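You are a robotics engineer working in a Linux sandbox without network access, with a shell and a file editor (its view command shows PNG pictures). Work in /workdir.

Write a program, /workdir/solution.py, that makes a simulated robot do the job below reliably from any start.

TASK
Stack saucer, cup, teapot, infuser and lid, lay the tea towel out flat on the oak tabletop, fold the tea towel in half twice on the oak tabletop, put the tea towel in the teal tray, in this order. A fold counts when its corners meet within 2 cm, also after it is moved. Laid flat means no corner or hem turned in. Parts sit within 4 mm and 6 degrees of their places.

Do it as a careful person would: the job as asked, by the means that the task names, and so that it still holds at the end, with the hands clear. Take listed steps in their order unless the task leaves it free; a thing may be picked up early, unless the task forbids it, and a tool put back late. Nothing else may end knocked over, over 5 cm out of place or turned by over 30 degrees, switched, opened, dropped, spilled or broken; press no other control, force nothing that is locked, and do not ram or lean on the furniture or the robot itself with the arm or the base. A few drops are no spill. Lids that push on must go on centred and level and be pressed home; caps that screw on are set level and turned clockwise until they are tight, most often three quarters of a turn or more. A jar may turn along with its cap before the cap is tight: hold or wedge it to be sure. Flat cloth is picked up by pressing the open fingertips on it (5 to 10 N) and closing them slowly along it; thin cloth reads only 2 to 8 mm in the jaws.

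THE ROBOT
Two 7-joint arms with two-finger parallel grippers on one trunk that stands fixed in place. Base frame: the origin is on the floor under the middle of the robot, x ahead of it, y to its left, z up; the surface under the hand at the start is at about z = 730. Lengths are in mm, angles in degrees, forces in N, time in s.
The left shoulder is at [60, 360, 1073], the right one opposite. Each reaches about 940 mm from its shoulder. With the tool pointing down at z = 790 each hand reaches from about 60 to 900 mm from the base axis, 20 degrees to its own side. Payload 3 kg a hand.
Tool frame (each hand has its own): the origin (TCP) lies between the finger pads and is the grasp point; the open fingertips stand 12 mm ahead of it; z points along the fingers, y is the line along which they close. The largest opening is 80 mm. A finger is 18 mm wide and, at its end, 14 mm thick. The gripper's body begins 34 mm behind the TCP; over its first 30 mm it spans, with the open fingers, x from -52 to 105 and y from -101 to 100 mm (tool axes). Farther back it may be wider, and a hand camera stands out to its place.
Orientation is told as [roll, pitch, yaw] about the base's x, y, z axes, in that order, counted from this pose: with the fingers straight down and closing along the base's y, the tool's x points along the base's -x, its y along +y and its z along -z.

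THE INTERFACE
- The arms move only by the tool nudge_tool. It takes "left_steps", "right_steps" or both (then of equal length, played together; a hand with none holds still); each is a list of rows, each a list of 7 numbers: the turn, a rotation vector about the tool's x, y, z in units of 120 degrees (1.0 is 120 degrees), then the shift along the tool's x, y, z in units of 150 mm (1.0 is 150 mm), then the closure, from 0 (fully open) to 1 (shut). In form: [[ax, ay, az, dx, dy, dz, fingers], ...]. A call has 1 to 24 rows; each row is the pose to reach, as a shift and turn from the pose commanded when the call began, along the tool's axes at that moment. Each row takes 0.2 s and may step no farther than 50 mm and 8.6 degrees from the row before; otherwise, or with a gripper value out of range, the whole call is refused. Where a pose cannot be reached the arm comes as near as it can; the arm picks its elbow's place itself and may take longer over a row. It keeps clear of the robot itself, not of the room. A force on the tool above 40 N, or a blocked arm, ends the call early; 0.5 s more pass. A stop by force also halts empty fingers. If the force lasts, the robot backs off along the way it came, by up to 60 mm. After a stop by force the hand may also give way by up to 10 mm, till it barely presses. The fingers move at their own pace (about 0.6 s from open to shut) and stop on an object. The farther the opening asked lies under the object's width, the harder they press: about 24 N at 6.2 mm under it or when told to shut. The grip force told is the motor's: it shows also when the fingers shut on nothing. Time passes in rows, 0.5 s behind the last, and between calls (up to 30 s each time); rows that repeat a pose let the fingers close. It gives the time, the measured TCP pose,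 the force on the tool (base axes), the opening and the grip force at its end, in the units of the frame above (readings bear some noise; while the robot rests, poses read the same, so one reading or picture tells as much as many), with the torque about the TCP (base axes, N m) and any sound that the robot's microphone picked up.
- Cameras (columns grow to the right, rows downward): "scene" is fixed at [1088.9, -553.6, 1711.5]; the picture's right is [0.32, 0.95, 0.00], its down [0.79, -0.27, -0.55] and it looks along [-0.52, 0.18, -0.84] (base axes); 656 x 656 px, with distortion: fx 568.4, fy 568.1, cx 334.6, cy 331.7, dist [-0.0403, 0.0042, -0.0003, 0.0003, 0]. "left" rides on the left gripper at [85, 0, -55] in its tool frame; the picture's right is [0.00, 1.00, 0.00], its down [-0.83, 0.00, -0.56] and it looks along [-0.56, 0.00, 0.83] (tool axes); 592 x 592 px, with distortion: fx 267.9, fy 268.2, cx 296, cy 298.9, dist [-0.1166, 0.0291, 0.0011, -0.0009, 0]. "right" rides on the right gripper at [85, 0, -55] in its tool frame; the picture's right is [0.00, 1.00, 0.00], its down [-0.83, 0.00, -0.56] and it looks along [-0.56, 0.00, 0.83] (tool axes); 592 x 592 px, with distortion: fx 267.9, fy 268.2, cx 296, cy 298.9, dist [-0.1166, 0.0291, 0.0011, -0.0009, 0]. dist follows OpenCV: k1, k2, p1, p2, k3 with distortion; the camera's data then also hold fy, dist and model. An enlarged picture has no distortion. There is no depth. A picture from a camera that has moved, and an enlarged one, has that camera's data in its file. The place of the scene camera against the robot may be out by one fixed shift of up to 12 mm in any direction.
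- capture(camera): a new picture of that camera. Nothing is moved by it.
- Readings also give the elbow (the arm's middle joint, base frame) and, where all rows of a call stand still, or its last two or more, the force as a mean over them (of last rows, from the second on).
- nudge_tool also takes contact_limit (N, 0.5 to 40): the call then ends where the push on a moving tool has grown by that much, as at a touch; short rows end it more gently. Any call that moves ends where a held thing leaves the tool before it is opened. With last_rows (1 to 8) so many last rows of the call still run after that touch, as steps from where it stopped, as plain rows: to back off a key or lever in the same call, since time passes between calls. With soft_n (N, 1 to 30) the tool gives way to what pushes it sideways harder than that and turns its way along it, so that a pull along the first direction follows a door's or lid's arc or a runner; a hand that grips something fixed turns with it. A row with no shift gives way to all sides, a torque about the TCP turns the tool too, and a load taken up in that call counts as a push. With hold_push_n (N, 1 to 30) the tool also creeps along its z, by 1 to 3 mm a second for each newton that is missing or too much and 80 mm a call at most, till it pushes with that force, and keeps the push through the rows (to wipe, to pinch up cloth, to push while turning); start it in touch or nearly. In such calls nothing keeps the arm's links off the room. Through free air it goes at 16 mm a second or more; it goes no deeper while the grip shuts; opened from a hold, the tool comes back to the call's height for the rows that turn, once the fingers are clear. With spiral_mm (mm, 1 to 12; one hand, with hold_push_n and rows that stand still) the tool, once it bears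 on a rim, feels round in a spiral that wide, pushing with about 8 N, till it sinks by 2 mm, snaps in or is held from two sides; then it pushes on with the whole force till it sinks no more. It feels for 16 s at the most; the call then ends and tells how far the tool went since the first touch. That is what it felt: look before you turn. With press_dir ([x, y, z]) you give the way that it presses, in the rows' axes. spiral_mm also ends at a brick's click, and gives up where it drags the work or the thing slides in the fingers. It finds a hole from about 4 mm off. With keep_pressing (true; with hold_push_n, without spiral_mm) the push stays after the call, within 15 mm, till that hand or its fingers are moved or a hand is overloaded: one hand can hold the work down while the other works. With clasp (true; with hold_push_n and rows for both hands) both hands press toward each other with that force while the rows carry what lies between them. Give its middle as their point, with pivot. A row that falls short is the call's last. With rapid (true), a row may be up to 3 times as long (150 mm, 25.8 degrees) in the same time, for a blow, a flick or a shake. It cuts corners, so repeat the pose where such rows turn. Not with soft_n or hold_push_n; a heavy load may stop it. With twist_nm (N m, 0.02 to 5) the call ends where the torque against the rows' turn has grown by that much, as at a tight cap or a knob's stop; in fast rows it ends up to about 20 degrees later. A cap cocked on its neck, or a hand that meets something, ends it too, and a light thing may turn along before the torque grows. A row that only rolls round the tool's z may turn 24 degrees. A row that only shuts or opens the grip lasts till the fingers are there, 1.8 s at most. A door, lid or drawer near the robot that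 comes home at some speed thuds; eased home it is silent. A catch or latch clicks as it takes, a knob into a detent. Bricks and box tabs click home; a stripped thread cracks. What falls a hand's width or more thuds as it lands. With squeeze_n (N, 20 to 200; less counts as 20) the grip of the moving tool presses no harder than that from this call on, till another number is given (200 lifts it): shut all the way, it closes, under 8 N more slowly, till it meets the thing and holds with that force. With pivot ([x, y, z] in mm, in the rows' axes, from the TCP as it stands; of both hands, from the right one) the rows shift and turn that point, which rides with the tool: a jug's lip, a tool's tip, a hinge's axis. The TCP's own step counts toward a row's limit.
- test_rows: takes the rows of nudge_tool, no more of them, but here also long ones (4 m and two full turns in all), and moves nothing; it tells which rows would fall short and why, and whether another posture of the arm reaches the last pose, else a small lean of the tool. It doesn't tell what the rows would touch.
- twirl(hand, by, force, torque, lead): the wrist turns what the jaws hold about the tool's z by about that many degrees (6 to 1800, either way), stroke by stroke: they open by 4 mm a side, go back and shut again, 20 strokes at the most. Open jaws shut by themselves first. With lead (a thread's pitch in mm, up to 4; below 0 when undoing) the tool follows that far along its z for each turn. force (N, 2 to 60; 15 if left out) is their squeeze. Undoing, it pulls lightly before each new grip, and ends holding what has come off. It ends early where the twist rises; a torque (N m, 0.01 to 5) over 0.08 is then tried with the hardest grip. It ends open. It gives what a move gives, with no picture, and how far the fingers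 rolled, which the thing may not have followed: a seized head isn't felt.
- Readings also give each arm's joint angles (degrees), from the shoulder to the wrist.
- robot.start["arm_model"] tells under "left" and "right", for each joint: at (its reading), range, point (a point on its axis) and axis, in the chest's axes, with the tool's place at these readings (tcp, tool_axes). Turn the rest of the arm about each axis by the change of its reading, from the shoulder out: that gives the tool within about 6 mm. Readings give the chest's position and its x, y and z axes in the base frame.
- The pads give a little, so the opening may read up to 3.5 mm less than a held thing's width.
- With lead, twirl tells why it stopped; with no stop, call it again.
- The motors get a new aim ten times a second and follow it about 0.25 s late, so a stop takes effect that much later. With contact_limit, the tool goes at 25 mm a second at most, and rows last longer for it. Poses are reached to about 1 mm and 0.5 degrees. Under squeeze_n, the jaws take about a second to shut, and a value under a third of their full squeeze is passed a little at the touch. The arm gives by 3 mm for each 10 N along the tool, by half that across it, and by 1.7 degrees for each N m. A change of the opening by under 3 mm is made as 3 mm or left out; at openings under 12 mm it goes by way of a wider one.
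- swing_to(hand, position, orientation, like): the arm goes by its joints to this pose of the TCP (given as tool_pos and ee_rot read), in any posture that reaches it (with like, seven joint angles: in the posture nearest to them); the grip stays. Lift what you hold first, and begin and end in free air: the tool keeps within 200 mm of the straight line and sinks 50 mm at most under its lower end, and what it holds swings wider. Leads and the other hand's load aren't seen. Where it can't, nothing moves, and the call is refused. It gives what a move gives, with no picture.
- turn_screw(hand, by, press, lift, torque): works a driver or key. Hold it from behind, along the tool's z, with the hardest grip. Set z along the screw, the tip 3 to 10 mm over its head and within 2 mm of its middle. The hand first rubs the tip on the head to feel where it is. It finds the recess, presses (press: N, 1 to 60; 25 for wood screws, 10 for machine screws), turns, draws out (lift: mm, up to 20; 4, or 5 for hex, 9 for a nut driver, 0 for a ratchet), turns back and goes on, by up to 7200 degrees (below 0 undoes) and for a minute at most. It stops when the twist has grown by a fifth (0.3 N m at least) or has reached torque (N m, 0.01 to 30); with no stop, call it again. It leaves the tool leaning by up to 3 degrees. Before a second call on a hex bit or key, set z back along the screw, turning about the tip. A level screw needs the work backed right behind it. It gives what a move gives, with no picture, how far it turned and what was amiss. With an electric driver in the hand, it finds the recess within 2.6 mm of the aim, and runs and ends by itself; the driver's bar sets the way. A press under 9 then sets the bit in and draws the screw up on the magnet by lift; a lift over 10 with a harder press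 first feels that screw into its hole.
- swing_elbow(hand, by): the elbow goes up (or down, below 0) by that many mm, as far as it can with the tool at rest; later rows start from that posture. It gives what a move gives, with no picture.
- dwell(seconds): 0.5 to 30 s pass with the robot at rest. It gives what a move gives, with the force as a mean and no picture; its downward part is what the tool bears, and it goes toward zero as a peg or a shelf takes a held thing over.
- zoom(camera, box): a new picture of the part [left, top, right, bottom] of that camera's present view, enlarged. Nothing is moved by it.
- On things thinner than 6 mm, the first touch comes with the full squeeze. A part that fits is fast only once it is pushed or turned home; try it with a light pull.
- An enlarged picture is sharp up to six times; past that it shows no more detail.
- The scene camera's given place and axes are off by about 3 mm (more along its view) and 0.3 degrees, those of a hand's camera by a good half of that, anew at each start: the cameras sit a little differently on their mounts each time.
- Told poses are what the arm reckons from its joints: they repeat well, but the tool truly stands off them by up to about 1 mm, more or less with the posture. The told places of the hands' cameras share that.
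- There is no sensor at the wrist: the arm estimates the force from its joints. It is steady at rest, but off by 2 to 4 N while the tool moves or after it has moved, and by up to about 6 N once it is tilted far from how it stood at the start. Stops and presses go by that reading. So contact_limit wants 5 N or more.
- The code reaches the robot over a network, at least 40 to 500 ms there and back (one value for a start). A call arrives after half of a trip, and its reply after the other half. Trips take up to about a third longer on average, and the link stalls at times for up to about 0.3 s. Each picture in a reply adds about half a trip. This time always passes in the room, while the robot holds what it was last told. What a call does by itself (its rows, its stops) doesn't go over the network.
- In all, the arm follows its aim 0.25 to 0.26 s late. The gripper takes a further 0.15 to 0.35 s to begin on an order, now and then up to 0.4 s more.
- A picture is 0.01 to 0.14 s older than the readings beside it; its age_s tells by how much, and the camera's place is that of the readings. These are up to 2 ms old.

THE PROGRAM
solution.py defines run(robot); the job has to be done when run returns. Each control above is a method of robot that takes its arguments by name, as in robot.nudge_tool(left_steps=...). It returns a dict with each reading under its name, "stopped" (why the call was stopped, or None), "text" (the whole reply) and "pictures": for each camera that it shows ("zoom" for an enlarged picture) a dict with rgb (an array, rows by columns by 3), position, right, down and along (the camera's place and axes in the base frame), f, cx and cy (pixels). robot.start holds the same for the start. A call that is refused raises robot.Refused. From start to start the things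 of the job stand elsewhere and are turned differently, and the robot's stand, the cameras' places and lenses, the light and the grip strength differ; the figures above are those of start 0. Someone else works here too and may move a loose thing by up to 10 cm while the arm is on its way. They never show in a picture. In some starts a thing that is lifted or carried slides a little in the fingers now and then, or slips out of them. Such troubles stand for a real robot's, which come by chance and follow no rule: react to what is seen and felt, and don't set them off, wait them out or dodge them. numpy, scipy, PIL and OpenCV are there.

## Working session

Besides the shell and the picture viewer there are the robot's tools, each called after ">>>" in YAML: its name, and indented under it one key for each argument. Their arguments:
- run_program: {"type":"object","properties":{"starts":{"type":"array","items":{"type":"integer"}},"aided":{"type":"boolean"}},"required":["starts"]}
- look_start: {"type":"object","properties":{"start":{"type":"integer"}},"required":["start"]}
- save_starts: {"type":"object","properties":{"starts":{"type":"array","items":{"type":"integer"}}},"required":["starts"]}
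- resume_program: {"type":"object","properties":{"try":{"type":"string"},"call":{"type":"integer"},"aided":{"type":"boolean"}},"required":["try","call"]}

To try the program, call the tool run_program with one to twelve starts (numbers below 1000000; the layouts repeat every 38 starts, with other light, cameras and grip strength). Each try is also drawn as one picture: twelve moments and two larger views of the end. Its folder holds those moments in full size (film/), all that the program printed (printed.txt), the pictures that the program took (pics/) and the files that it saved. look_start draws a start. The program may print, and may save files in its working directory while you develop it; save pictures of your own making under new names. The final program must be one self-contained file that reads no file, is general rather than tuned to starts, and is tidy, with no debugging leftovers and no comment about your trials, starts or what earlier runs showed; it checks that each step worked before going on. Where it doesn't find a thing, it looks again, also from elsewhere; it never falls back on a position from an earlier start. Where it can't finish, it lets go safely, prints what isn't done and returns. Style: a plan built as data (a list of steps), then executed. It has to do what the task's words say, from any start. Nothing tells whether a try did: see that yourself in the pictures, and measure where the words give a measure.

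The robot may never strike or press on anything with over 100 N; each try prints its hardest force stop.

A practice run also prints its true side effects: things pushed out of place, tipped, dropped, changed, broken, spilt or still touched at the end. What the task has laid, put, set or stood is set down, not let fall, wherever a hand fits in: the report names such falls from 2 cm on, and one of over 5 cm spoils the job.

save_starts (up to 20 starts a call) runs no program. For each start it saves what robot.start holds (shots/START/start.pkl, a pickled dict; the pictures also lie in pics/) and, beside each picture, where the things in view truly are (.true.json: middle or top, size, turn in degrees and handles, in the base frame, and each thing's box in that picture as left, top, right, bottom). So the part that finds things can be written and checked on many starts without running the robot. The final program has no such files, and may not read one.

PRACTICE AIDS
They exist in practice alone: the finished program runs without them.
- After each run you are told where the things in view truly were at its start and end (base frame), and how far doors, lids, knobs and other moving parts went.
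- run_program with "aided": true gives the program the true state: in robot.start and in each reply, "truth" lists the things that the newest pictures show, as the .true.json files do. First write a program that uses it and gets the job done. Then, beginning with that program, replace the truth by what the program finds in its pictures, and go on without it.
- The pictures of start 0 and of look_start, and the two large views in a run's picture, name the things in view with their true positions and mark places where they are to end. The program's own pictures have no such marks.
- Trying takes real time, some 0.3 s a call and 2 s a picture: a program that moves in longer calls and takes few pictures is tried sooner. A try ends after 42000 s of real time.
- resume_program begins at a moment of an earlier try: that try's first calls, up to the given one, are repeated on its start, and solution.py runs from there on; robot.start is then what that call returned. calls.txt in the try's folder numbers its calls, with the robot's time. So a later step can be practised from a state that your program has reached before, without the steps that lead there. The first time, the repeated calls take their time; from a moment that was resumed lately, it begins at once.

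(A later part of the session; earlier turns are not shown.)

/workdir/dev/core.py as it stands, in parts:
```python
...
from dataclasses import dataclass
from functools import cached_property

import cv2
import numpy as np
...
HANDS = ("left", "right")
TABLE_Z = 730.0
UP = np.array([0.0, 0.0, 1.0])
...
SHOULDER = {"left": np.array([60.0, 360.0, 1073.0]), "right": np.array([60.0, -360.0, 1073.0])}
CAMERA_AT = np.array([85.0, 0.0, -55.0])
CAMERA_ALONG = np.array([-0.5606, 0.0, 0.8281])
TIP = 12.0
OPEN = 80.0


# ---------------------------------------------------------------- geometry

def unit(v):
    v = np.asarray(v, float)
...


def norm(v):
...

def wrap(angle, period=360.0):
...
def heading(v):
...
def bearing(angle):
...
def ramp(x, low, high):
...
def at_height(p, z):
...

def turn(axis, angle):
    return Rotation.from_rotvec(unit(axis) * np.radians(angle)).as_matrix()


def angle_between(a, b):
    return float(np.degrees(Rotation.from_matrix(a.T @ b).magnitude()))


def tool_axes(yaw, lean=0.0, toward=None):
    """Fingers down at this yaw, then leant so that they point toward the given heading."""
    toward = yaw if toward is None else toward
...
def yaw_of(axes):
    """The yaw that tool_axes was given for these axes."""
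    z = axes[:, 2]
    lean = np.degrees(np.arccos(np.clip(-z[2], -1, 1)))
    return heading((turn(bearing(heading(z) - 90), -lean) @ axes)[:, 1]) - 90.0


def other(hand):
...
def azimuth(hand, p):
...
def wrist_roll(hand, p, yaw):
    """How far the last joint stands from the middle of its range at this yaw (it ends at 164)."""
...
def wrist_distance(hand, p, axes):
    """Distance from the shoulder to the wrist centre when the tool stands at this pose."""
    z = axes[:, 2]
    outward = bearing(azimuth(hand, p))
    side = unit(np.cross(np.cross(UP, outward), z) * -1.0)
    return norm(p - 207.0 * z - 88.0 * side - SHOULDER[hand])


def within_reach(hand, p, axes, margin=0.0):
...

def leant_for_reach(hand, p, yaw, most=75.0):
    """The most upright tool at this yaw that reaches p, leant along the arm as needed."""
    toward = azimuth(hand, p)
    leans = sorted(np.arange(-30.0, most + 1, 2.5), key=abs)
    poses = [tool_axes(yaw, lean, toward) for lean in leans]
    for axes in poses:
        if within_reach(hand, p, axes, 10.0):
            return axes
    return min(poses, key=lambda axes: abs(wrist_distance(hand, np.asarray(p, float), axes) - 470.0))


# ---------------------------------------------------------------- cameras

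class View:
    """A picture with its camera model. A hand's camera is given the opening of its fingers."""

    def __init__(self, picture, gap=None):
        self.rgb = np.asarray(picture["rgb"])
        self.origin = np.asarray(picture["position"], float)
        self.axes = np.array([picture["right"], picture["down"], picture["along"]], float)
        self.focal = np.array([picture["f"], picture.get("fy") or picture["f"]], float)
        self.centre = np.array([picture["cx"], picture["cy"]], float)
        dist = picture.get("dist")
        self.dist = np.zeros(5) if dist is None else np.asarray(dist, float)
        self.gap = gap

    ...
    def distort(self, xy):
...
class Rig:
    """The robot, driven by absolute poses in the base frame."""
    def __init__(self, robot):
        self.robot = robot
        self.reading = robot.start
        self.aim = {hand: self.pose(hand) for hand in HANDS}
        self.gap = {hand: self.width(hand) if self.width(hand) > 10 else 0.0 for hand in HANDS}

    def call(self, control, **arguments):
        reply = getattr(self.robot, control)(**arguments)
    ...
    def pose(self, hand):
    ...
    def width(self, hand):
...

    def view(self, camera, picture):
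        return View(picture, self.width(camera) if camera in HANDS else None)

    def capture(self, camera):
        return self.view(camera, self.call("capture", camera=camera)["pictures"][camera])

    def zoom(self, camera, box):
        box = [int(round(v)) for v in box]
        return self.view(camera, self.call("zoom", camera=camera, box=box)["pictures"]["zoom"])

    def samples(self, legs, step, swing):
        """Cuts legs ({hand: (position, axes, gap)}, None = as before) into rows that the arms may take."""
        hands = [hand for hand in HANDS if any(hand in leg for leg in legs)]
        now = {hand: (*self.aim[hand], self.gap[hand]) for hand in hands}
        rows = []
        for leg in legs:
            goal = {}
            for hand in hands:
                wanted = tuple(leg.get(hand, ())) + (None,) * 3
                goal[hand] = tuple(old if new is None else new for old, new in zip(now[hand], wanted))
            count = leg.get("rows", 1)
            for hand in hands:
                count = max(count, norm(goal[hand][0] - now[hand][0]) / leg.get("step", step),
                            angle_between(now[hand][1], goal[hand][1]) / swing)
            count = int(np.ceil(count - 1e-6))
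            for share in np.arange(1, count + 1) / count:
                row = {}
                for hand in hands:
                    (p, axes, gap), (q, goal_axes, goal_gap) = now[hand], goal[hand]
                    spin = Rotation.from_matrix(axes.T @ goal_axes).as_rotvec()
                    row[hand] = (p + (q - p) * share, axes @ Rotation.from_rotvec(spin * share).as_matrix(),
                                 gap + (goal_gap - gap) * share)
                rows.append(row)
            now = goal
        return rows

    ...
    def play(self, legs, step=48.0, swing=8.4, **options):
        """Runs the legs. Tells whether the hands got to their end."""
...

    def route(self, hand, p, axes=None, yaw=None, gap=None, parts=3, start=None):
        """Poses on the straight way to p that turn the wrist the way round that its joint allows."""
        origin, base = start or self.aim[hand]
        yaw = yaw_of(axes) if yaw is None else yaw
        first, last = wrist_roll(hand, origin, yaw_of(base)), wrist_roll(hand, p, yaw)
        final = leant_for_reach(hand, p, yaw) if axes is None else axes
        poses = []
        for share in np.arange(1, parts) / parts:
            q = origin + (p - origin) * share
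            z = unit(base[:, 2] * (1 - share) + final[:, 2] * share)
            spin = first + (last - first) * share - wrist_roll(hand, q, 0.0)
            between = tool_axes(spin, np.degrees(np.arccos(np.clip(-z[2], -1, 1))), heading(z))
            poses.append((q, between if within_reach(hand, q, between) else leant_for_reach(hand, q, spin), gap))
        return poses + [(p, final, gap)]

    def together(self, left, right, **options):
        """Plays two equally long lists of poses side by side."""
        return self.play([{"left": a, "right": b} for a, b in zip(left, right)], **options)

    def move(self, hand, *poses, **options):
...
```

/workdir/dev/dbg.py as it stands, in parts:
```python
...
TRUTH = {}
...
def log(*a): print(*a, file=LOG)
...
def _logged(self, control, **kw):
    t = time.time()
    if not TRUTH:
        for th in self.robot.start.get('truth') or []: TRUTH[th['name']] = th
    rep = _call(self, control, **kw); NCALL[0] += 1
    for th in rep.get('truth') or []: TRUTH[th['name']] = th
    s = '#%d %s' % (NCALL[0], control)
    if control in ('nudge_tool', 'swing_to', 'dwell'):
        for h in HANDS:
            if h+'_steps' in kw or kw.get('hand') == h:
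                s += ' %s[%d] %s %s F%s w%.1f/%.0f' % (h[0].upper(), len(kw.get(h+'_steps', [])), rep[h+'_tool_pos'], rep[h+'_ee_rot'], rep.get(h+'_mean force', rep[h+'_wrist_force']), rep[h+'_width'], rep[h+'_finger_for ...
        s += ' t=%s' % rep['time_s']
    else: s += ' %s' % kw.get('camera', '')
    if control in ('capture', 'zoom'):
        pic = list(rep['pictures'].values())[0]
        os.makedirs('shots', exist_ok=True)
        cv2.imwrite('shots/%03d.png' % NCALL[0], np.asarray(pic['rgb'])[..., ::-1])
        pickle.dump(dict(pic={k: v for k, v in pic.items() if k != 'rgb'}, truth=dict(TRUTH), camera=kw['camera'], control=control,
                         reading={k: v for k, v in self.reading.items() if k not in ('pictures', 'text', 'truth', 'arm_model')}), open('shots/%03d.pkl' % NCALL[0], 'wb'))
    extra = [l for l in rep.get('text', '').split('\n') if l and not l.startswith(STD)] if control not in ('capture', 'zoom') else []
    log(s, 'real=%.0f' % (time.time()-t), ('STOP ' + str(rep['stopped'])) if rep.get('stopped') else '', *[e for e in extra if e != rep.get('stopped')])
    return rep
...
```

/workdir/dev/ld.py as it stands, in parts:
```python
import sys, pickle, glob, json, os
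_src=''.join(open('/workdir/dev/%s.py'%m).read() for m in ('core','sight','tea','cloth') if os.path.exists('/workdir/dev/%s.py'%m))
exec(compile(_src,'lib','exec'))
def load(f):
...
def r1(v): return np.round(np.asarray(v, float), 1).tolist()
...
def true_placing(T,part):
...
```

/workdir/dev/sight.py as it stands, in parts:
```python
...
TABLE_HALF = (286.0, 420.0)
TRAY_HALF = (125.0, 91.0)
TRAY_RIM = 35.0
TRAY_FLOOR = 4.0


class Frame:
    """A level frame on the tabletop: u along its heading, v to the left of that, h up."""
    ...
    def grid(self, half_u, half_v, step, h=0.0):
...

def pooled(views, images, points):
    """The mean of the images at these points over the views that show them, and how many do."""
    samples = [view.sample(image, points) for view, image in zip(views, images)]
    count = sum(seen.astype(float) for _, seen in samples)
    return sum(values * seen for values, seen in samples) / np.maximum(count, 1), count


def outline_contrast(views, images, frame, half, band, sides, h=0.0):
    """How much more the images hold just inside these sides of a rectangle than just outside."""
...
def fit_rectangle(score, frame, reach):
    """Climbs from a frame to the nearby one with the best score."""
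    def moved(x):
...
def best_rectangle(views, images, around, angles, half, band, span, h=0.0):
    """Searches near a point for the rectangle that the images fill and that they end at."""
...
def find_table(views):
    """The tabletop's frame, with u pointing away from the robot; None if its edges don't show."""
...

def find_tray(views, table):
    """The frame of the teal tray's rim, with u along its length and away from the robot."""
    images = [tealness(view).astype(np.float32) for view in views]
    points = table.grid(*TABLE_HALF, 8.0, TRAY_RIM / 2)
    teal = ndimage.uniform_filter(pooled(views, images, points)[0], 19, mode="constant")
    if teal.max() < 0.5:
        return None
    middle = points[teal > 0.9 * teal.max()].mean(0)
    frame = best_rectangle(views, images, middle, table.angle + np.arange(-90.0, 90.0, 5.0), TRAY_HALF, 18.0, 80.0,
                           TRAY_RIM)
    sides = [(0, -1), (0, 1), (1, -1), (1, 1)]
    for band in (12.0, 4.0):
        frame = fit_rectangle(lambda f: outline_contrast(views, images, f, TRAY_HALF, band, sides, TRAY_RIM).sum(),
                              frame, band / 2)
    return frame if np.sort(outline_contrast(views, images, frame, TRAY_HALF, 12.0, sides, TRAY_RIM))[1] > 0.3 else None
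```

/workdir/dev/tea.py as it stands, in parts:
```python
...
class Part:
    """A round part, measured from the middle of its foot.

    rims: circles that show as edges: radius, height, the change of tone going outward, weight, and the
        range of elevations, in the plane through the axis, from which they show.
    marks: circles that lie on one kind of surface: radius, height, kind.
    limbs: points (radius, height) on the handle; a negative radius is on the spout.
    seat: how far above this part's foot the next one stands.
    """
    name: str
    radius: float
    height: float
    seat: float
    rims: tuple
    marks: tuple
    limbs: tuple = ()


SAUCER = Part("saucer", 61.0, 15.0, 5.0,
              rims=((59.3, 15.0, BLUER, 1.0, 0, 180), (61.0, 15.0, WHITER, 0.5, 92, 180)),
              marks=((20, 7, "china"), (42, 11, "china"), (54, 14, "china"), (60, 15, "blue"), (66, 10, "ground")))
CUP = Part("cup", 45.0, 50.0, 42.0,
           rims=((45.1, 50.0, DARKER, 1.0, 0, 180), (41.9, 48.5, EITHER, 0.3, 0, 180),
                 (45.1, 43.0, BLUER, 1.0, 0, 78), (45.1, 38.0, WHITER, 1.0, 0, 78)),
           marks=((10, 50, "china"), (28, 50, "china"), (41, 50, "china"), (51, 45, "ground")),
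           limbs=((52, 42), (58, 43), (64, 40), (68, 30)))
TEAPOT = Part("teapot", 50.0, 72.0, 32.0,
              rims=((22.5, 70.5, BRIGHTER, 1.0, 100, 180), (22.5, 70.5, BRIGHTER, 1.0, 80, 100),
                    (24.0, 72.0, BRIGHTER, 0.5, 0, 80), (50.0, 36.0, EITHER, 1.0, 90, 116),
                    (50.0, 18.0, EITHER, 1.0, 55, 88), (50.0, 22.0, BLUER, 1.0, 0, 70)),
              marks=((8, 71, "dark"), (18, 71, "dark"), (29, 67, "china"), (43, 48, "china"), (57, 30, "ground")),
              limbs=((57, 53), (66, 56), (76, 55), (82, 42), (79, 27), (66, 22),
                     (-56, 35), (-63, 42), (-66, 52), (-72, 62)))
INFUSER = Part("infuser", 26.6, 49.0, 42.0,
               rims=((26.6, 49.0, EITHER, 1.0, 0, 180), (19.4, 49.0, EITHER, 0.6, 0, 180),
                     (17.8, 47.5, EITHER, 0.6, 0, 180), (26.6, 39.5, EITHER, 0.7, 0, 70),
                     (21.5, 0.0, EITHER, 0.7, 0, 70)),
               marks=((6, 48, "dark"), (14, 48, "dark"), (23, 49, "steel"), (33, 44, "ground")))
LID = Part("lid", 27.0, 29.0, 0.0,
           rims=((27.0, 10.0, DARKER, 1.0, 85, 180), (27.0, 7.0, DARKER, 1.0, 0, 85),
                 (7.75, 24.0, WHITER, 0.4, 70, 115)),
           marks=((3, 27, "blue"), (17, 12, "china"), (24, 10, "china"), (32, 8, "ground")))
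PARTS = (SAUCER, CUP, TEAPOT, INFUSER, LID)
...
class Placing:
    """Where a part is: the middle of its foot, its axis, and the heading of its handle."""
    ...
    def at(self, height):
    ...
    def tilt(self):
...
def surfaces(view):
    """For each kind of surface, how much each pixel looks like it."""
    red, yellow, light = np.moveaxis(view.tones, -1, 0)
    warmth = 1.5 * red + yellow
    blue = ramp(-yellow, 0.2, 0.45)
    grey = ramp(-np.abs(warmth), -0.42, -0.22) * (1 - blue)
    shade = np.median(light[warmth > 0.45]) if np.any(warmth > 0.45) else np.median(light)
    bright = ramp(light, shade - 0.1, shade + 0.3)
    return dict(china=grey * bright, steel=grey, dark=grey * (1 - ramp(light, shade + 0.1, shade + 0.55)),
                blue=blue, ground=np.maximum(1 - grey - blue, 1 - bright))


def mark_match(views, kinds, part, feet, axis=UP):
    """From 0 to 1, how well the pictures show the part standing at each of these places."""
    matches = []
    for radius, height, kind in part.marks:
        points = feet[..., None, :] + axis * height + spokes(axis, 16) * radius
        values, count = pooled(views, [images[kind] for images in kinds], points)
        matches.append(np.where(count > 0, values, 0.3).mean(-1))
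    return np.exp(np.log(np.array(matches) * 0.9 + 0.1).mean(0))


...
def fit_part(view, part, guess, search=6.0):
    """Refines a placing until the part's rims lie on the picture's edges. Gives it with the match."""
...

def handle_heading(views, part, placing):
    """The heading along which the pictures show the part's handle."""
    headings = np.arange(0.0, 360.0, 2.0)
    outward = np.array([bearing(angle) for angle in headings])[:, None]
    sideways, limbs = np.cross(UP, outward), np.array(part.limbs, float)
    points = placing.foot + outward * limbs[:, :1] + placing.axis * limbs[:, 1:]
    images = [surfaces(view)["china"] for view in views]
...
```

View /workdir/view/a.png

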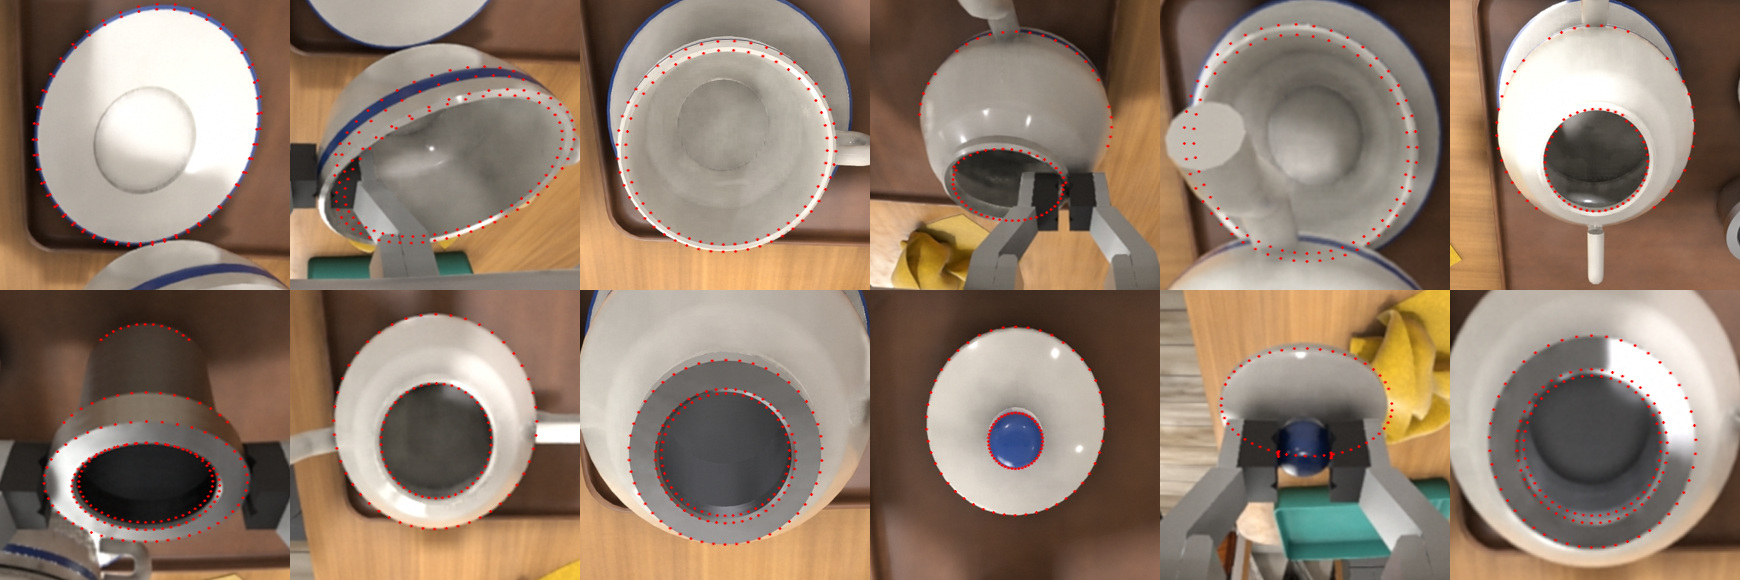

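```bash
cd /workdir; python - <<'EOF'
s=open('dev/core.py').read()
s=s.replace('''CAMERA_ALONG = np.array([-0.5606, 0.0, 0.8281])
''','''CAMERA_AXES = np.array([[0.0, 1.0, 0.0], [-0.8281, 0.0, -0.5606], [-0.5606, 0.0, 0.8281]])
''')
a=s.index('def leant_for_reach'); b=s.index('# ---------------------------------------------------------------- cameras')
s=s[:a]+'''def strain(hand, p, axes):
    """A cost that grows as a pose nears the limits of the arm and is huge beyond them."""
    distance = wrist_distance(hand, p, axes)
    spare = (min(distance - 228.0, 712.0 - distance) / 40.0, (160.0 - abs(wrist_roll(hand, p, yaw_of(axes)))) / 30.0)
    return sum(max(0.0, 1.0 - x) ** 2 * 30.0 + (x < 0) * IMPOSSIBLE for x in spare)


def leant_for_reach(hand, p, yaw, most=70.0):
    """The most upright tool at this yaw that reaches p, leant along the arm as needed."""
    toward = azimuth(hand, p)
    leans = sorted(np.arange(-30.0, most + 1, 2.5), key=abs)
    poses = [tool_axes(yaw, lean, toward) for lean in leans]
    for axes in poses:
        if within_reach(hand, p, axes, 10.0):
            return axes
    return min(poses, key=lambda axes: abs(wrist_distance(hand, np.asarray(p, float), axes) - 470.0))


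def hand_points(p, axes, gap):
    """Points on the outside of the fingers, the gripper, its camera and the wrist."""
    fingers = [(x, side * (gap / 2 + y), z) for x in (-9, 9) for side in (-1, 1)
               for y, z in ((0, TIP), (14, TIP), (22, -15))]
    return p + np.vstack([fingers, HAND_BODY]) @ axes.T


'''+s[b:]
s=s.replace('''OPEN = 80.0
''','''OPEN = 80.0
HAND_BODY = np.array([(x, y, z) for x in (-35, 35) for y in (-101, -50, 0, 50, 101) for z in (-34, -100)]
                     + [(x, y, z) for x in (-52, 70, 105) for y in (-22, 22) for z in (-34, -85)]
                     + [(55 * np.cos(a), 55 * np.sin(a), z) for a in np.arange(8) * np.pi / 4 for z in (-140, -210)])
IMPOSSIBLE = 1e4
''')
s=s.replace('''def turn(axis, angle):
    return Rotation.from_rotvec(unit(axis) * np.radians(angle)).as_matrix()
''','''def turn(axis, angle):
    x, y, z = unit(axis)
    cross = np.array([[0.0, -z, y], [z, 0.0, -x], [-y, x, 0.0]])
    return np.eye(3) + np.sin(np.radians(angle)) * cross + (1 - np.cos(np.radians(angle))) * cross @ cross


def tipped(axis):
    """The shortest turn that takes the vertical to this axis."""
    return turn((-axis[1], axis[0], 0.0), np.degrees(np.arccos(np.clip(axis[2], -1, 1))))
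''')
s=s.replace('''    z = axes[:, 2]
    lean = np.degrees(np.arccos(np.clip(-z[2], -1, 1)))
    return heading((turn(bearing(heading(z) - 90), -lean) @ axes)[:, 1]) - 90.0
''','''    return heading(tipped(-axes[:, 2]).T @ axes[:, 1]) - 90.0
''')
s=s.replace('''    outward = bearing(azimuth(hand, p))
    side = unit(np.cross(np.cross(UP, outward), z) * -1.0)
''','''    x, y = unit(p[:2] - SHOULDER[hand][:2])
    side = unit((-x * z[2], -y * z[2], x * z[0] + y * z[1]))
''')
s=s.replace('''    def __init__(self, picture, gap=None):
        self.rgb = np.asarray(picture["rgb"])
        self.origin = np.asarray(picture["position"], float)''','''    def __init__(self, picture, gap=None, shift=0.0):
        self.rgb = np.asarray(picture["rgb"])
        self.origin = np.asarray(picture["position"], float) + shift''')
s=s.replace('''        self.gap = {hand: self.width(hand) if self.width(hand) > 10 else 0.0 for hand in HANDS}
''','''        self.gap = {hand: self.width(hand) if self.width(hand) > 10 else 0.0 for hand in HANDS}
        self.camera_shift = {}
''')
a=s.index('    def view(self, camera'); b=s.index('    def samples(')
s=s[:a]+'''    def view(self, camera, picture):
        if camera not in HANDS:
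            return View(picture)
        return View(picture, self.width(camera), self.pose(camera)[1] @ self.camera_shift.get(camera, np.zeros(3)))

    def capture(self, camera):
        return self.view(camera, self.call("capture", camera=camera)["pictures"][camera])

    def zoom(self, hand, point, radius):
        """An enlarged picture of the hand's camera that shows so many mm round a point."""
        p, axes = self.pose(hand)
        lens = View(self.robot.start["pictures"][hand])
        local = CAMERA_AXES @ (axes.T @ (point - p) - CAMERA_AT)
        half = float(np.clip(lens.focal[0] * radius * norm(local) / local[2] ** 2, 50, 290))
        middle = np.clip(lens.distort(local[:2] / local[2]) * lens.focal + lens.centre, half, lens.rgb.shape[0] - half)
        box = [int(x) for x in (*(middle - half), *(middle + half))]
        return self.view(hand, self.call("zoom", camera=hand, box=box)["pictures"]["zoom"])

'''+s[b:]
a=s.index('    def route('); b=s.index('    def together(')
s=s[:a]+'''    def settle(self, *hands):
        """Lets the hands come to rest and counts further steps from where they truly are."""
        self.play([{hand: () for hand in hands}])
        for hand in hands:
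            self.aim[hand] = self.pose(hand)

    def route(self, hand, start, goal, gap=None, parts=4):
        """Poses from start to goal that keep off the shoulder and turn the wrist the way its joint allows."""
        ends = [(norm(p[:2] - SHOULDER[hand][:2]), azimuth(hand, p), p[2], wrist_roll(hand, p, yaw_of(axes)),
                 *axes[:, 2]) for p, axes in (start, goal)]
        poses = []
        for radius, angle, z, roll, *pointing in np.linspace(*np.array(ends), parts + 1)[1:-1]:
            p = at_height(SHOULDER[hand] + bearing(angle) * radius, z)
            yaw = roll - wrist_roll(hand, p, 0.0)
            axes = tipped(-unit(pointing)) @ tool_axes(yaw)
            poses.append((p, axes if within_reach(hand, p, axes) else leant_for_reach(hand, p, yaw), gap))
        return poses + [(*goal, gap)]

'''+s[b:]
open('dev/core.py','w').write(s)
s=open('dev/sight.py').read()
a=s.index('def find_tray(')
s=s[:a]+'''def find_tray(views, table, likeness, half, rim):
    """The frame of a tray's rim, with u along its length and away from the robot; None if it doesn't show."""
    images = [likeness(view).astype(np.float32) for view in views]
    points = table.grid(*TABLE_HALF, 8.0, rim / 2)
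    amount = ndimage.uniform_filter(pooled(views, images, points)[0], int(half[1] / 4.5), mode="constant")
    if amount.max() < 0.3:
        return None
    middle = points[np.unravel_index(np.argmax(amount), amount.shape)]
    frame = best_rectangle(views, images, middle, table.angle + np.arange(-90.0, 90.0, 5.0), half, 18.0, 110.0, rim)
    sides = [(0, -1), (0, 1), (1, -1), (1, 1)]
    for band in (12.0, 4.0):
        frame = fit_rectangle(lambda f: outline_contrast(views, images, f, half, band, sides, rim).sum(),
                              frame, band / 2)
    return frame if np.sort(outline_contrast(views, images, frame, half, 12.0, sides, rim))[1] > 0.2 else None
'''
s=s.replace('''TRAY_FLOOR = 4.0
''','''TRAY_FLOOR = 4.0
TEA_TRAY_HALF = (175.0, 120.0)
TEA_TRAY_RIM = 14.0
''')
s=s.replace('''def pooled(''','''def brownness(view):
    red, yellow, _ = np.moveaxis(view.tones, -1, 0)
    return ramp(red - 0.6 * yellow, 0.02, 0.1)


def pooled(''')
open('dev/sight.py','w').write(s)
s=open('dev/tea.py').read()
s=s.replace('''    seat: how far above this part's foot the next one stands.
''','''    seat: how far above this part's foot the next one stands.
    grip: the grasp point's radius and height, and how far the fingers lean toward the axis there.
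    jaws: the opening to come with, and the width that the held part reads.
''').replace('''    marks: tuple
    limbs''','''    marks: tuple
    grip: tuple = ()
    jaws: tuple = ()
    limbs''')
s=s.replace('''           limbs=((52, 42)''','''           grip=(42.8, 42.0, 5.0), jaws=(26.0, 5.0),
           limbs=((52, 42)''').replace('''              limbs=((57, 53)''','''              grip=(0.0, 79.5, 0.0), jaws=(62.0, 52.5),
              limbs=((57, 53)''').replace('''(33, 44, "ground")))''','''(33, 44, "ground")),
               grip=(0.0, 51.0, 0.0), jaws=(68.0, 52.0))''').replace('''(32, 8, "ground")))''','''(32, 8, "ground")),
           grip=(0.0, 29.0, 0.0), jaws=(36.0, 15.0))''')
s=s.replace('''def handle_heading(''','''def search_parts(views, parts, points, taken=()):
    """For each part, the one of these points that it most likely stands on; parts that don't show are left out."""
    kinds = [surfaces(view) for view in views]
    scores = {part: mark_match(views, kinds, part, points) for part in parts}
    taken, found = list(taken), {}
    while scores:
        for part, score in scores.items():
            for neighbour, foot in taken:
                score[np.linalg.norm((points - foot)[..., :2], axis=-1) < 0.75 * (part.radius + neighbour.radius)] = 0.0
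        part = max(scores, key=lambda p: scores[p].max() + p.radius / 300.0)
        score = scores.pop(part)
        if score.max() > 0.5:
            found[part] = Placing(points[score > 0.97 * score.max()].mean(0), UP)
            taken.append((part, found[part].foot))
    return found


def handle_heading(''')
open('dev/tea.py','w').write(s)
EOF
cat > dev/job.py <<'EOF'


# ---------------------------------------------------------------- the workplace

class Failed(Exception):
    """A step did not come out as it should."""


class Job:
    """The robot together with what it has found out about the table."""

    def __init__(self, robot):
        self.rig = Rig(robot)
        self.table = self.tray = self.tea_tray = None
        self.placings = {}

    def posts(self, skip=()):
        """What stands on the table, as upright cylinders: x, y, radius, top."""
        posts = [(0.0, 0.0, 0.0, 0.0)]
        for part, placing in self.placings.items():
            if part not in skip:
                posts.append((*placing.foot[:2], part.radius, placing.foot[2] + part.height))
                posts += [(*(placing.foot + bearing(placing.handle) * r)[:2], 8.0, placing.foot[2] + h + 6.0)
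                          for r, h in part.limbs]
        if self.tray:
            rim = self.tray.grid(*TRAY_HALF, TRAY_HALF[1] / 4)
            posts += [(*p[:2], 8.0, TABLE_Z + TRAY_RIM) for p in (*rim[0], *rim[-1], *rim[:, 0], *rim[:, -1])]
        return np.array(posts)

    def clearance(self, points, posts):
        """How far these points stay from the posts and from whatever lies beyond the table's far edge."""
        beside = np.linalg.norm(points[:, None, :2] - posts[:, :2], axis=-1) - posts[:, 2]
        above = points[:, None, 2] - posts[:, 3]
        room = np.maximum(beside, above).min()
        return min(room, TABLE_HALF[0] + 20.0 - self.table.local(points)[:, 0].max()) if self.table else room

    def pose_cost(self, hand, p, axes, gap, posts):
        """The arm's strain in a pose plus a cost for coming near anything."""
        cost = strain(hand, p, axes)
        if cost < IMPOSSIBLE:
            room = self.clearance(hand_points(p, axes, gap), posts)
            cost += max(0.0, 25.0 - room) ** 2 / 10.0 + (room < 4.0) * IMPOSSIBLE
        return cost

    def turn_cost(self, hand, p, axes):
        """A small cost for the turn of the wrist that the way to a pose takes."""
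        here, now = self.rig.aim[hand]
        return abs(wrist_roll(hand, p, yaw_of(axes)) - wrist_roll(hand, here, yaw_of(now))) / 30.0

    def way(self, hand, p, axes, gap):
        """The poses of the lowest way to a pose that passes over everything."""
        here, now = self.rig.aim[hand]
        posts = self.posts()
        for floor in np.arange(TABLE_Z + 60.0, TABLE_Z + 330.0, 40.0):
            start, goal = ((at_height(q, max(q[2], floor)), r) for q, r in ((here, now), (p, axes)))
            poses = self.rig.route(hand, start, goal, gap, 8)
            if all(self.clearance(hand_points(q, r, OPEN), posts) > 25.0 for q, r, _ in poses):
                break
        return [start, *self.rig.route(hand, start, goal, gap), (p, axes)]

    def go(self, goals):
        """Takes empty hands to poses, given as {hand: (position, axes, gap)}."""
        ways = {hand: self.way(hand, *goal) for hand, goal in goals.items()}
        legs = [dict(zip(ways, poses), rows=0) for poses in zip(*ways.values())]
        if not self.rig.play(legs + [{hand: () for hand in goals}]):
            raise Failed("the way of the " + " and the ".join(goals) + " hand was barred")

    def park(self, *hands):
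        """Takes hands out of the way."""
        goals = {}
        for hand in hands:
            angle = 50.0 if hand == "left" else -50.0
            p = at_height(SHOULDER[hand] + bearing(angle) * 350.0, 1090.0)
            if norm(self.rig.aim[hand][0] - p) > 20.0:
                goals[hand] = (p, tool_axes(angle), OPEN)
        if goals:
            self.go(goals)

    def viewpoint(self, hand, target, distance):
        """The cost and the pose of the best place for the hand's camera to look down on a point from."""
        posts, options = self.posts(), []
        for yaw in np.arange(0.0, 360.0, 20.0):
            for lean in (-17.0, -8.0, 0.0, 10.0, 20.0, 30.0):
                axes = tool_axes(yaw, lean)
                p = target - axes @ (unit((-0.3, 0.0, 1.0)) * distance + CAMERA_AT)
                cost = self.pose_cost(hand, p, axes, OPEN, posts) + self.turn_cost(hand, p, axes) + (lean + 17.0) / 2
                options.append((cost, p, axes))
        return min(options, key=lambda option: option[0])

    def look(self, target, distance, hands=HANDS):
        """A picture of a point from above, by the hand that gets there best."""
        options = {hand: self.viewpoint(hand, target, distance) for hand in hands}
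        hand = min(options, key=lambda h: options[h][0] + norm(options[h][1] - self.rig.aim[h][0]) / 60.0)
        if len(hands) > 1:
            self.park(other(hand))
        self.go({hand: (*options[hand][1:], OPEN)})
        return self.rig.capture(hand)


def survey(job):
    """Finds the table, the trays and the tea things."""
    rig = job.rig
    views = [rig.view(camera, picture) for camera, picture in rig.robot.start["pictures"].items()]
    job.table = job.table or find_table(views)
    if job.table is None:
        job.park(*HANDS)
        views += [rig.capture("scene")] + [job.look(np.array([520.0, y, TABLE_Z]), 420.0) for y in (-250.0, 250.0)]
        job.table = find_table(views)
    if job.table is None:
        raise Failed("the table was not found")
    views = [job.look(job.table.at(-60.0, v), 400.0) for v in (-220.0, 240.0)]
    job.table = find_table(views + [rig.view("scene", rig.robot.start["pictures"]["scene"])]) or job.table
    for u, v in ((-60.0, 0.0), (60.0, 240.0), (60.0, -240.0), (None, None)):
        job.tray = find_tray(views, job.table, tealness, TRAY_HALF, TRAY_RIM)
        job.tea_tray = find_tray(views, job.table, brownness, TEA_TRAY_HALF, TEA_TRAY_RIM)
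        job.placings = search_parts(views, PARTS, job.table.grid(*TABLE_HALF, 4.0, 3.0))
        if job.tray and job.tea_tray and len(job.placings) == len(PARTS):
            break
        if u is None:
            raise Failed("a tray or one of the tea things was not found")
        views.append(job.look(job.table.at(u, v), 350.0))
    for part in (CUP, TEAPOT):
        job.placings[part].handle = handle_heading(views, part, job.placings[part])
EOF
cat > dev/stack.py <<'EOF'


# ---------------------------------------------------------------- stacking

HOVER = 95.0


def hover_pose(job, hand, part, axes=None):
    """The cost and the pose of the best place from which the hand's camera sees a part closely."""
    top, posts = job.placings[part].at(part.height), job.posts()
    options = []
    for turned in [tool_axes(yaw, lean) for yaw in np.arange(0.0, 360.0, 15.0) for lean in (0.0, -12.0, 12.0, -24.0)]:
        p = top - turned[:, 2] * HOVER
        wish = job.turn_cost(hand, p, turned) if axes is None else angle_between(axes, turned) / 10.0
        options.append((job.pose_cost(hand, p, turned, OPEN, posts) + wish + 60 * norm(turned[:2, 2]), p, turned))
    return min(options, key=lambda option: option[0])


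def measure(job, hand, part):
    """The part's placing from where the hand is, or None if it isn't near where it was."""
    guess = job.placings[part]
    view = job.rig.zoom(hand, guess.at(part.height * 0.7), part.radius + 28.0)
    placing, match = fit_part(view, part, guess, 10.0)
    marks = mark_match([view], [surfaces(view)], part, placing.foot, placing.axis, on_ground=False)
    note('measure', part, placing, match, marks)
    if match < 0.42 or marks < 0.55 or placing.tilt() > 25.0:
        return None
    if part.limbs:
        around = handle_heading([view], part, placing)
        placing.handle += wrap(around - placing.handle, 180.0 if part is TEAPOT else 360.0)
    return placing


def find_again(job, part):
    """Searches round a part's last place, then over the whole table."""
    places = [job.placings[part].foot] + [job.table.at(u, v) for u, v in ((-60, 260), (-60, 0), (100, 200), (-60, -260))]
    taken = [(neighbour, placing.foot) for neighbour, placing in job.placings.items() if neighbour is not part]
    views = []
    for place in places:
        views.append(job.look(at_height(place, TABLE_Z), 330.0))
        found = search_parts(views, [part], job.table.grid(*TABLE_HALF, 4.0, 3.0), taken)
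        if found:
            job.placings[part] = found[part]
            if part.limbs:
                found[part].handle = handle_heading(views, part, found[part])
            return
    raise Failed("the %s was not found" % part.name)


def inspect(job, hand, part, axes=None):
    """Measures a part from close by, following it if it has been moved."""
    for _ in range(3):
        job.park(other(hand))
        job.go({hand: (*hover_pose(job, hand, part, axes)[1:], OPEN)})
        placing = measure(job, hand, part)
        if placing:
            job.placings[part] = placing
            return placing
        find_again(job, part)
    raise Failed("the %s could not be measured" % part.name)


def calibrate(job, hand, part):
    """Finds how the hand's camera sits on its mount from two looks at a part with the wrist turned half round."""
    rig = job.rig
    first = inspect(job, hand, part)
    p, axes = rig.aim[hand]
    roll = wrist_roll(hand, p, yaw_of(axes))
    if abs(roll) < 35.0:
        spin = np.copysign(35.0, roll) - roll
        rig.move(hand, (p, axes @ turn(UP, -spin)), ())
        first, axes = measure(job, hand, part), rig.aim[hand][1]
    rig.move(hand, *[(p, axes @ turn(UP, np.copysign(spin, roll))) for spin in (90.0, 180.0)], (), swing=20.0)
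    second = measure(job, hand, part)
    if first and second:
        shift = axes.T @ (second.at(part.height) - first.at(part.height)) / 2 * [1.0, 1.0, 0.0]
        note('shift', hand, shift)
        if norm(shift) < 7.0:
            rig.camera_shift[hand] = shift


def grasp_pose(part, placing, yaw, side, lean):
    """The tool's pose on a part; side tells on which side of the tool the part's axis lies."""
    radius, height, inward = part.grip
    across = bearing(yaw + 90.0) * side
    upright = tipped(placing.axis if placing.tilt() > 2.0 else UP)
    axes = turn(np.cross(across, UP), inward) @ tool_axes(yaw, lean)
    return placing.at(part.height * 0.8) + upright @ (UP * (height - part.height * 0.8) - across * radius), upright @ axes


def seat_of(job, base):
    """The placing that the next part has when it sits on the base."""
    placing = job.placings[base]
    return Placing(placing.at(base.height * 0.8) + UP * (base.seat - base.height * 0.8), UP, placing.handle)


def plan_transfer(job, part, base, hands=HANDS):
    """Chooses hand, grasp and turn for putting a part on its base. Handles end up along the table's depth."""
    source, seat = job.placings[part], seat_of(job, base)
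    posts = job.posts(skip=[part])
    end_posts = job.posts(skip=PARTS[:PARTS.index(part) + 1])
    grasps = [(yaw, 1.0) for yaw in np.arange(0.0, 360.0, 15.0)]
    spins = np.arange(-90.0, 91.0, 45.0)
    if part is CUP:
        grasps = [(source.handle + way - 90.0 * side, side) for way in (0.0, 90.0, -90.0) for side in (1.0, -1.0)]
        spins = [wrap(job.table.angle + way - source.handle) for way in (0.0, 180.0)]
    if part is TEAPOT:
        spins = [wrap(seat.handle - source.handle)]
    options = []
    for hand, (yaw, side), lean in product(hands, grasps, (0.0, 10.0, -10.0, 20.0, -20.0, -30.0)):
        p, axes = grasp_pose(part, source, yaw, side, lean)
        cost = job.pose_cost(hand, p, axes, part.jaws[0], posts) + strain(hand, at_height(p, seat.foot[2] + 90.0), axes)
        cost += abs(lean) * (3.0 if part is TEAPOT else 1.0) + job.turn_cost(hand, p, axes)
        cost += 10.0 * (hand not in job.rig.camera_shift)
        for spin in spins if cost < IMPOSSIBLE else ():
            q, final = grasp_pose(part, seat, yaw + spin, side, lean)
            roll = abs(wrist_roll(hand, q, yaw + spin) - wrist_roll(hand, p, yaw))
            total = cost + job.pose_cost(hand, q, final, part.jaws[0], end_posts) + roll / 20.0
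            options.append((total + strain(hand, q + UP * 70.0, final), hand, yaw, side, lean, spin))
    if not options or min(options)[0] >= IMPOSSIBLE:
        raise Failed("no hand can take the %s to the %s" % (part.name, base.name))
    note('plan', part, min(options))
    return min(options)[1:]


def pick(job, hand, part, p, axes):
    """Closes the hand on a part. Tells whether it holds it."""
    rig, (gap, width) = job.rig, part.jaws
    above = p - job.placings[part].axis * 14.0 * -1.0
    rig.move(hand, (above + UP * 25.0, axes, gap), (above,), step=35.0)
    rig.settle(hand)
    if part is TEAPOT:
        rig.move(hand, (p - UP * 7.0,), step=8.0, contact_limit=5.0)
        p = at_height(p, rig.pose(hand)[0][2] + 2.0)
        rig.move(hand, (p,))
    elif not rig.move(hand, (p,), step=8.0, contact_limit=8.0):
        return False
    rig.move(hand, (None, None, 0.0))
    return holds(rig, hand, part)


def holds(rig, hand, part):
    return abs(rig.width(hand) - part.jaws[1]) < 3.5


def let_go(job, hand, gap, rise):
    rig = job.rig
    p, axes = rig.aim[hand]
    rig.move(hand, (None, None, gap))
    rig.move(hand, (p + UP * 30.0,), (p + UP * rise,), step=30.0)


def carry(job, hand, part, p, axes):
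    """Takes the held part to a pose of the tool, no higher than needed. Tells whether it is still held."""
    rig = job.rig
    here, now = rig.aim[hand]
    posts = job.posts(skip=[part])
    track = np.linspace(here, p, 12)[:, None, :2]
    near = np.linalg.norm(track - posts[:, :2], axis=-1).min(0) < posts[:, 2] + part.grip[0] + 90.0
    z = max(p[2], here[2] + 25.0, posts[near, 3].max(initial=0.0) + part.grip[1] + 15.0)
    across = rig.route(hand, (at_height(here, z), now), (at_height(p, z), axes))
    rig.move(hand, (here + UP * 12.0,), (at_height(here, z),), *across, (p,), step=28.0, swing=6.0)
    return holds(rig, hand, part)


def stack(job, part, base):
    """Puts a part on its base."""
    rig = job.rig
    hand = plan_transfer(job, part, base)[0]
    if hand not in rig.camera_shift:
        calibrate(job, hand, base)
    inspect(job, hand, base)
    hand, yaw, side, lean, spin = plan_transfer(job, part, base, [hand])
    source = inspect(job, hand, part, tool_axes(yaw))
    hand, yaw, side, lean, spin = plan_transfer(job, part, base, [hand])
    p, axes = grasp_pose(part, source, yaw, side, lean)
    job.go({hand: (p + UP * 50.0, axes, part.jaws[0])})
    if not pick(job, hand, part, p, axes):
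        let_go(job, hand, part.jaws[0], 80.0)
        raise Failed("the %s was not gripped" % part.name)
    slip = axes.T @ (rig.pose(hand)[0] - p) * [1.0, 0.0, 1.0]
    q, final = grasp_pose(part, seat_of(job, base), yaw + spin, side, lean)
    q = q + final @ slip
    over = q + UP * (base.height - base.seat + 10.0)
    note('pick', part, slip, rig.capture(hand))
    if not carry(job, hand, part, over, final):
        raise Failed("the %s slipped out of the fingers" % part.name)
    rig.settle(hand)
    note('over', part, rig.capture(hand))
    rig.move(hand, (over, final))
    rig.move(hand, (q - UP * 3.0,), step=5.0, contact_limit=6.0)
    note('down', part, rig.pose(hand)[0] - q)
    job.placings[part] = seat_of(job, base)
    job.placings[part].handle = source.handle + spin
    let_go(job, hand, part.jaws[0], 70.0)
    placing = inspect(job, hand, part)
    seat = seat_of(job, base)
    note('seated', part, placing.at(part.height * 0.8) - seat.at(part.height * 0.8), placing.tilt())
    if placing.tilt() > 2.5 or norm((placing.at(part.height * 0.8) - seat.foot)[:2]) > 3.0:
        raise Failed("the %s does not sit on the %s" % (part.name, base.name))
EOF
python - <<'EOF'
s=open('/workdir/dev/tea.py').read()
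s=s.replace('''def mark_match(views, kinds, part, feet, axis=UP):''','''def mark_match(views, kinds, part, feet, axis=UP, on_ground=True):''').replace('''    for radius, height, kind in part.marks:
        points''','''    for radius, height, kind in part.marks if on_ground else part.marks[:-1]:
        points''')
open('/workdir/dev/tea.py','w').write(s)
s=open('/workdir/dev/core.py').read()
s=s.replace('from functools import cached_property\n','from functools import cached_property\nfrom itertools import product\n')
s=s.replace('''            count = int(np.ceil(count - 1e-6))
            for share in np.arange(1, count + 1) / count:''','''            count = int(np.ceil(count - 0.01))
            for share in np.arange(1, count + 1) / max(count, 1):''')
open('/workdir/dev/core.py','w').write(s)
s=open('/workdir/dev/dbg.py').read()
s+='''
NAMES = dict(saucer='blue-rimmed saucer', cup='wide teacup', teapot='little teapot', infuser='tea infuser', lid='teapot lid')
def fmt(a):
    if isinstance(a, Part):
        t = TRUTH.get(NAMES[a.name])
        if not t: return a.name
        c = np.array(t['centre'], float)-(14*bearing(t['yaw']) if a is CUP else 0)
        return '%s[true %s y%d t%d]' % (a.name, r1(c), t['yaw'], t['tilt'])
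    if isinstance(a, Placing): return 'foot%s tilt%s h%.0f' % (r1(a.foot), r1(np.degrees(a.axis[:2])), a.handle)
    if isinstance(a, Frame): return 'frame%s %.1f' % (r1(a.centre[:2]), a.angle)
    if isinstance(a, View): return ''
    if isinstance(a, (float, np.floating)): return '%.2f' % a
    if isinstance(a, np.ndarray): return str(r1(a))
    if isinstance(a, (tuple, list)): return '(' + ' '.join(fmt(x) for x in a) + ')'
    return str(a)
def note(*a): log('   >', *[fmt(x) for x in a])
'''
s=s.replace("reading={k: v","shift=getattr(self, 'camera_shift', {}).get(kw['camera']), reading={k: v")
open('/workdir/dev/dbg.py','w').write(s)
EOF
cat > dev/m1.py <<'EOF'
def run(robot):
    job = Job(robot)
    try:
        survey(job); note('survey', job.table, job.tray, job.tea_tray, *[x for kv in job.placings.items() for x in kv])
        for part, base in zip(PARTS[1:], PARTS):
            for attempt in range(3):
                try: stack(job, part, base); break
                except Failed as e: note('FAILED', e)
            else: break
    except Failed as e: note('FAILED', e)
    job.park(*HANDS)
EOF
cat > dev/b.sh <<'EOF'
#!/bin/bash
cd /workdir/dev; cat core.py sight.py tea.py job.py stack.py $(ls cloth.py towel.py 2>/dev/null) dbg.py $1.py > ../solution.py; python -c "import ast;ast.parse(open('../solution.py').read())"
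EOF
chmod +x dev/b.sh; dev/b.sh m1
sed -i "s/('core','sight','tea','cloth')/('core','sight','tea','job','stack','cloth','towel')/; s/^exec(compile/def note(*a): pass\nexec(compile/" dev/ld.py
cat > dev/p11.py <<'EOF'
from ld import *
for n in range(0,40,3):
    s,T=start(n); t=T['oak tabletop']; t0=time.time()
    views=[View(s['pictures'][c], None if c=='scene' else 80) for c in ('scene','left','right')]
    F=Frame(t['top'],t['yaw']+90); y=find_tray(views[1:],F,brownness,TEA_TRAY_HALF,TEA_TRAY_RIM); b=T['wooden tea tray']
    f=search_parts(views[1:2],PARTS,F.grid(*TABLE_HALF,4.,3.))
    print(n, y and (np.round(F.local(y.centre)[:2]-F.local(b['centre'])[:2]), round(y.angle-b['yaw']-90,1)), [(p.name,int(norm((pl.foot-true_placing(T,p).foot)[:2]))) for p,pl in f.items()], '%.1f'%(time.time()-t0))
class R: pass
r=R(); r.start=s; j=Job(r); j.table=F; j.placings={p:true_placing(T,p) for p in PARTS}
t0=time.time(); print(plan_transfer(j,CUP,SAUCER),plan_transfer(j,LID,INFUSER),time.time()-t0); t0=time.time(); j.viewpoint('left',F.at(0,200),400); hover_pose(j,'left',CUP); j.way('left',F.at(0,0,100),tool_axes(0),80); print(time.time()-t0)
EOF
cd dev; python p11.py
```

```text
0 None [('cup', 6), ('infuser', 490), ('teapot', 7), ('lid', 73)] 3.6
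3 (array([-0., -3.]), -0.0) [('cup', 5), ('teapot', 5), ('infuser', 621), ('lid', 2), ('saucer', 6)] 3.2
6 (array([-1.,  0.]), 0.2) [('cup', 1), ('teapot', 1), ('infuser', 417), ('saucer', 2), ('lid', 3)] 3.5
9 (array([-1., -1.]), 0.2) [('cup', 3), ('teapot', 1), ('infuser', 703), ('lid', 2), ('saucer', 4)] 3.5
12 (array([-0., -1.]), 0.2) [('cup', 2), ('infuser', 663), ('teapot', 2), ('saucer', 4)] 3.4
15 (array([-2., -1.]), -0.0) [('cup', 2), ('infuser', 2), ('teapot', 3), ('saucer', 4), ('lid', 2)] 3.0
18 (array([-0.,  1.]), -0.3) [('cup', 1), ('teapot', 1), ('infuser', 687), ('lid', 1), ('saucer', 1)] 3.1
21 (array([-1.,  0.]), 0.7) [('cup', 2), ('teapot', 1), ('infuser', 2), ('lid', 3), ('saucer', 4)] 3.1
24 (array([0., 1.]), 0.7) [('cup', 4), ('infuser', 655), ('teapot', 4), ('saucer', 1)] 3.2
27 None [('cup', 1), ('teapot', 2), ('infuser', 484), ('saucer', 4), ('lid', 1)] 3.1
30 (array([-2., -2.]), 0.2) [('cup', 6), ('infuser', 593), ('teapot', 6), ('saucer', 4), ('lid', 64)] 3.6
33 (array([-1., -1.]), 0.1) [('cup', 2), ('teapot', 1), ('infuser', 604), ('lid', 1), ('saucer', 2)] 3.1
36 (array([-1.,  2.]), -0.5) [('cup', 3), ('teapot', 3), ('infuser', 603), ('saucer', 1), ('lid', 66)] 3.3
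39 (array([-2., -2.]), -0.6) [('cup', 2), ('infuser', 3), ('teapot', 3), ('lid', 2), ('saucer', 3)] 3.2
('left', 2.0, 1.0, 0.0, -92.0) ('left', np.float64(0.0), 1.0, 10.0, np.float64(0.0)) 0.5127193927764893
0.06412458419799805
```

```bash
cd /workdir; python - <<'EOF'
s=open('dev/tea.py').read()
s=s.replace('(33, 44, "ground")','(34, 44, "wood")').replace('''blue=blue, ground=''','''blue=blue, wood=ramp(warmth, 0.25, 0.45), ground=''')
open('dev/tea.py','w').write(s)
EOF
cd dev; python p11.py | cut -c1-150 | sed 's/array//'| head -14; ./b.sh m1
```

```text
0 None [('cup', 6), ('teapot', 7), ('infuser', 146), ('lid', 73)] 3.4
3 (([-0., -3.]), -0.0) [('cup', 5), ('teapot', 5), ('infuser', 3), ('lid', 2), ('saucer', 6)] 3.2
6 (([-1.,  0.]), 0.2) [('cup', 1), ('teapot', 1), ('infuser', 1), ('saucer', 2), ('lid', 3)] 3.4
9 (([-1., -1.]), 0.2) [('cup', 3), ('teapot', 1), ('lid', 2), ('saucer', 4), ('infuser', 652)] 3.2
12 (([-0., -1.]), 0.2) [('cup', 2), ('teapot', 2), ('infuser', 771), ('saucer', 4)] 3.1
15 (([-2., -1.]), -0.0) [('cup', 2), ('infuser', 2), ('teapot', 3), ('saucer', 4), ('lid', 2)] 3.5
18 (([-0.,  1.]), -0.3) [('cup', 1), ('teapot', 1), ('lid', 1), ('infuser', 636), ('saucer', 1)] 3.6
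21 (([-1.,  0.]), 0.7) [('cup', 2), ('teapot', 1), ('infuser', 2), ('lid', 3), ('saucer', 4)] 2.9
24 (([0., 1.]), 0.7) [('cup', 4), ('teapot', 4), ('infuser', 607), ('saucer', 1)] 3.5
27 None [('cup', 1), ('teapot', 2), ('infuser', 0), ('saucer', 4), ('lid', 1)] 3.4
30 (([-2., -2.]), 0.2) [('cup', 6), ('teapot', 6), ('infuser', 501), ('saucer', 4), ('lid', 64)] 3.1
33 (([-1., -1.]), 0.1) [('cup', 2), ('teapot', 1), ('infuser', 1), ('lid', 1), ('saucer', 2)] 3.3
36 (([-1.,  2.]), -0.5) [('cup', 3), ('teapot', 3), ('infuser', 555), ('saucer', 1), ('lid', 66)] 3.1
39 (([-2., -2.]), -0.6) [('cup', 2), ('infuser', 3), ('teapot', 3), ('lid', 2), ('saucer', 3)] 3.2
```

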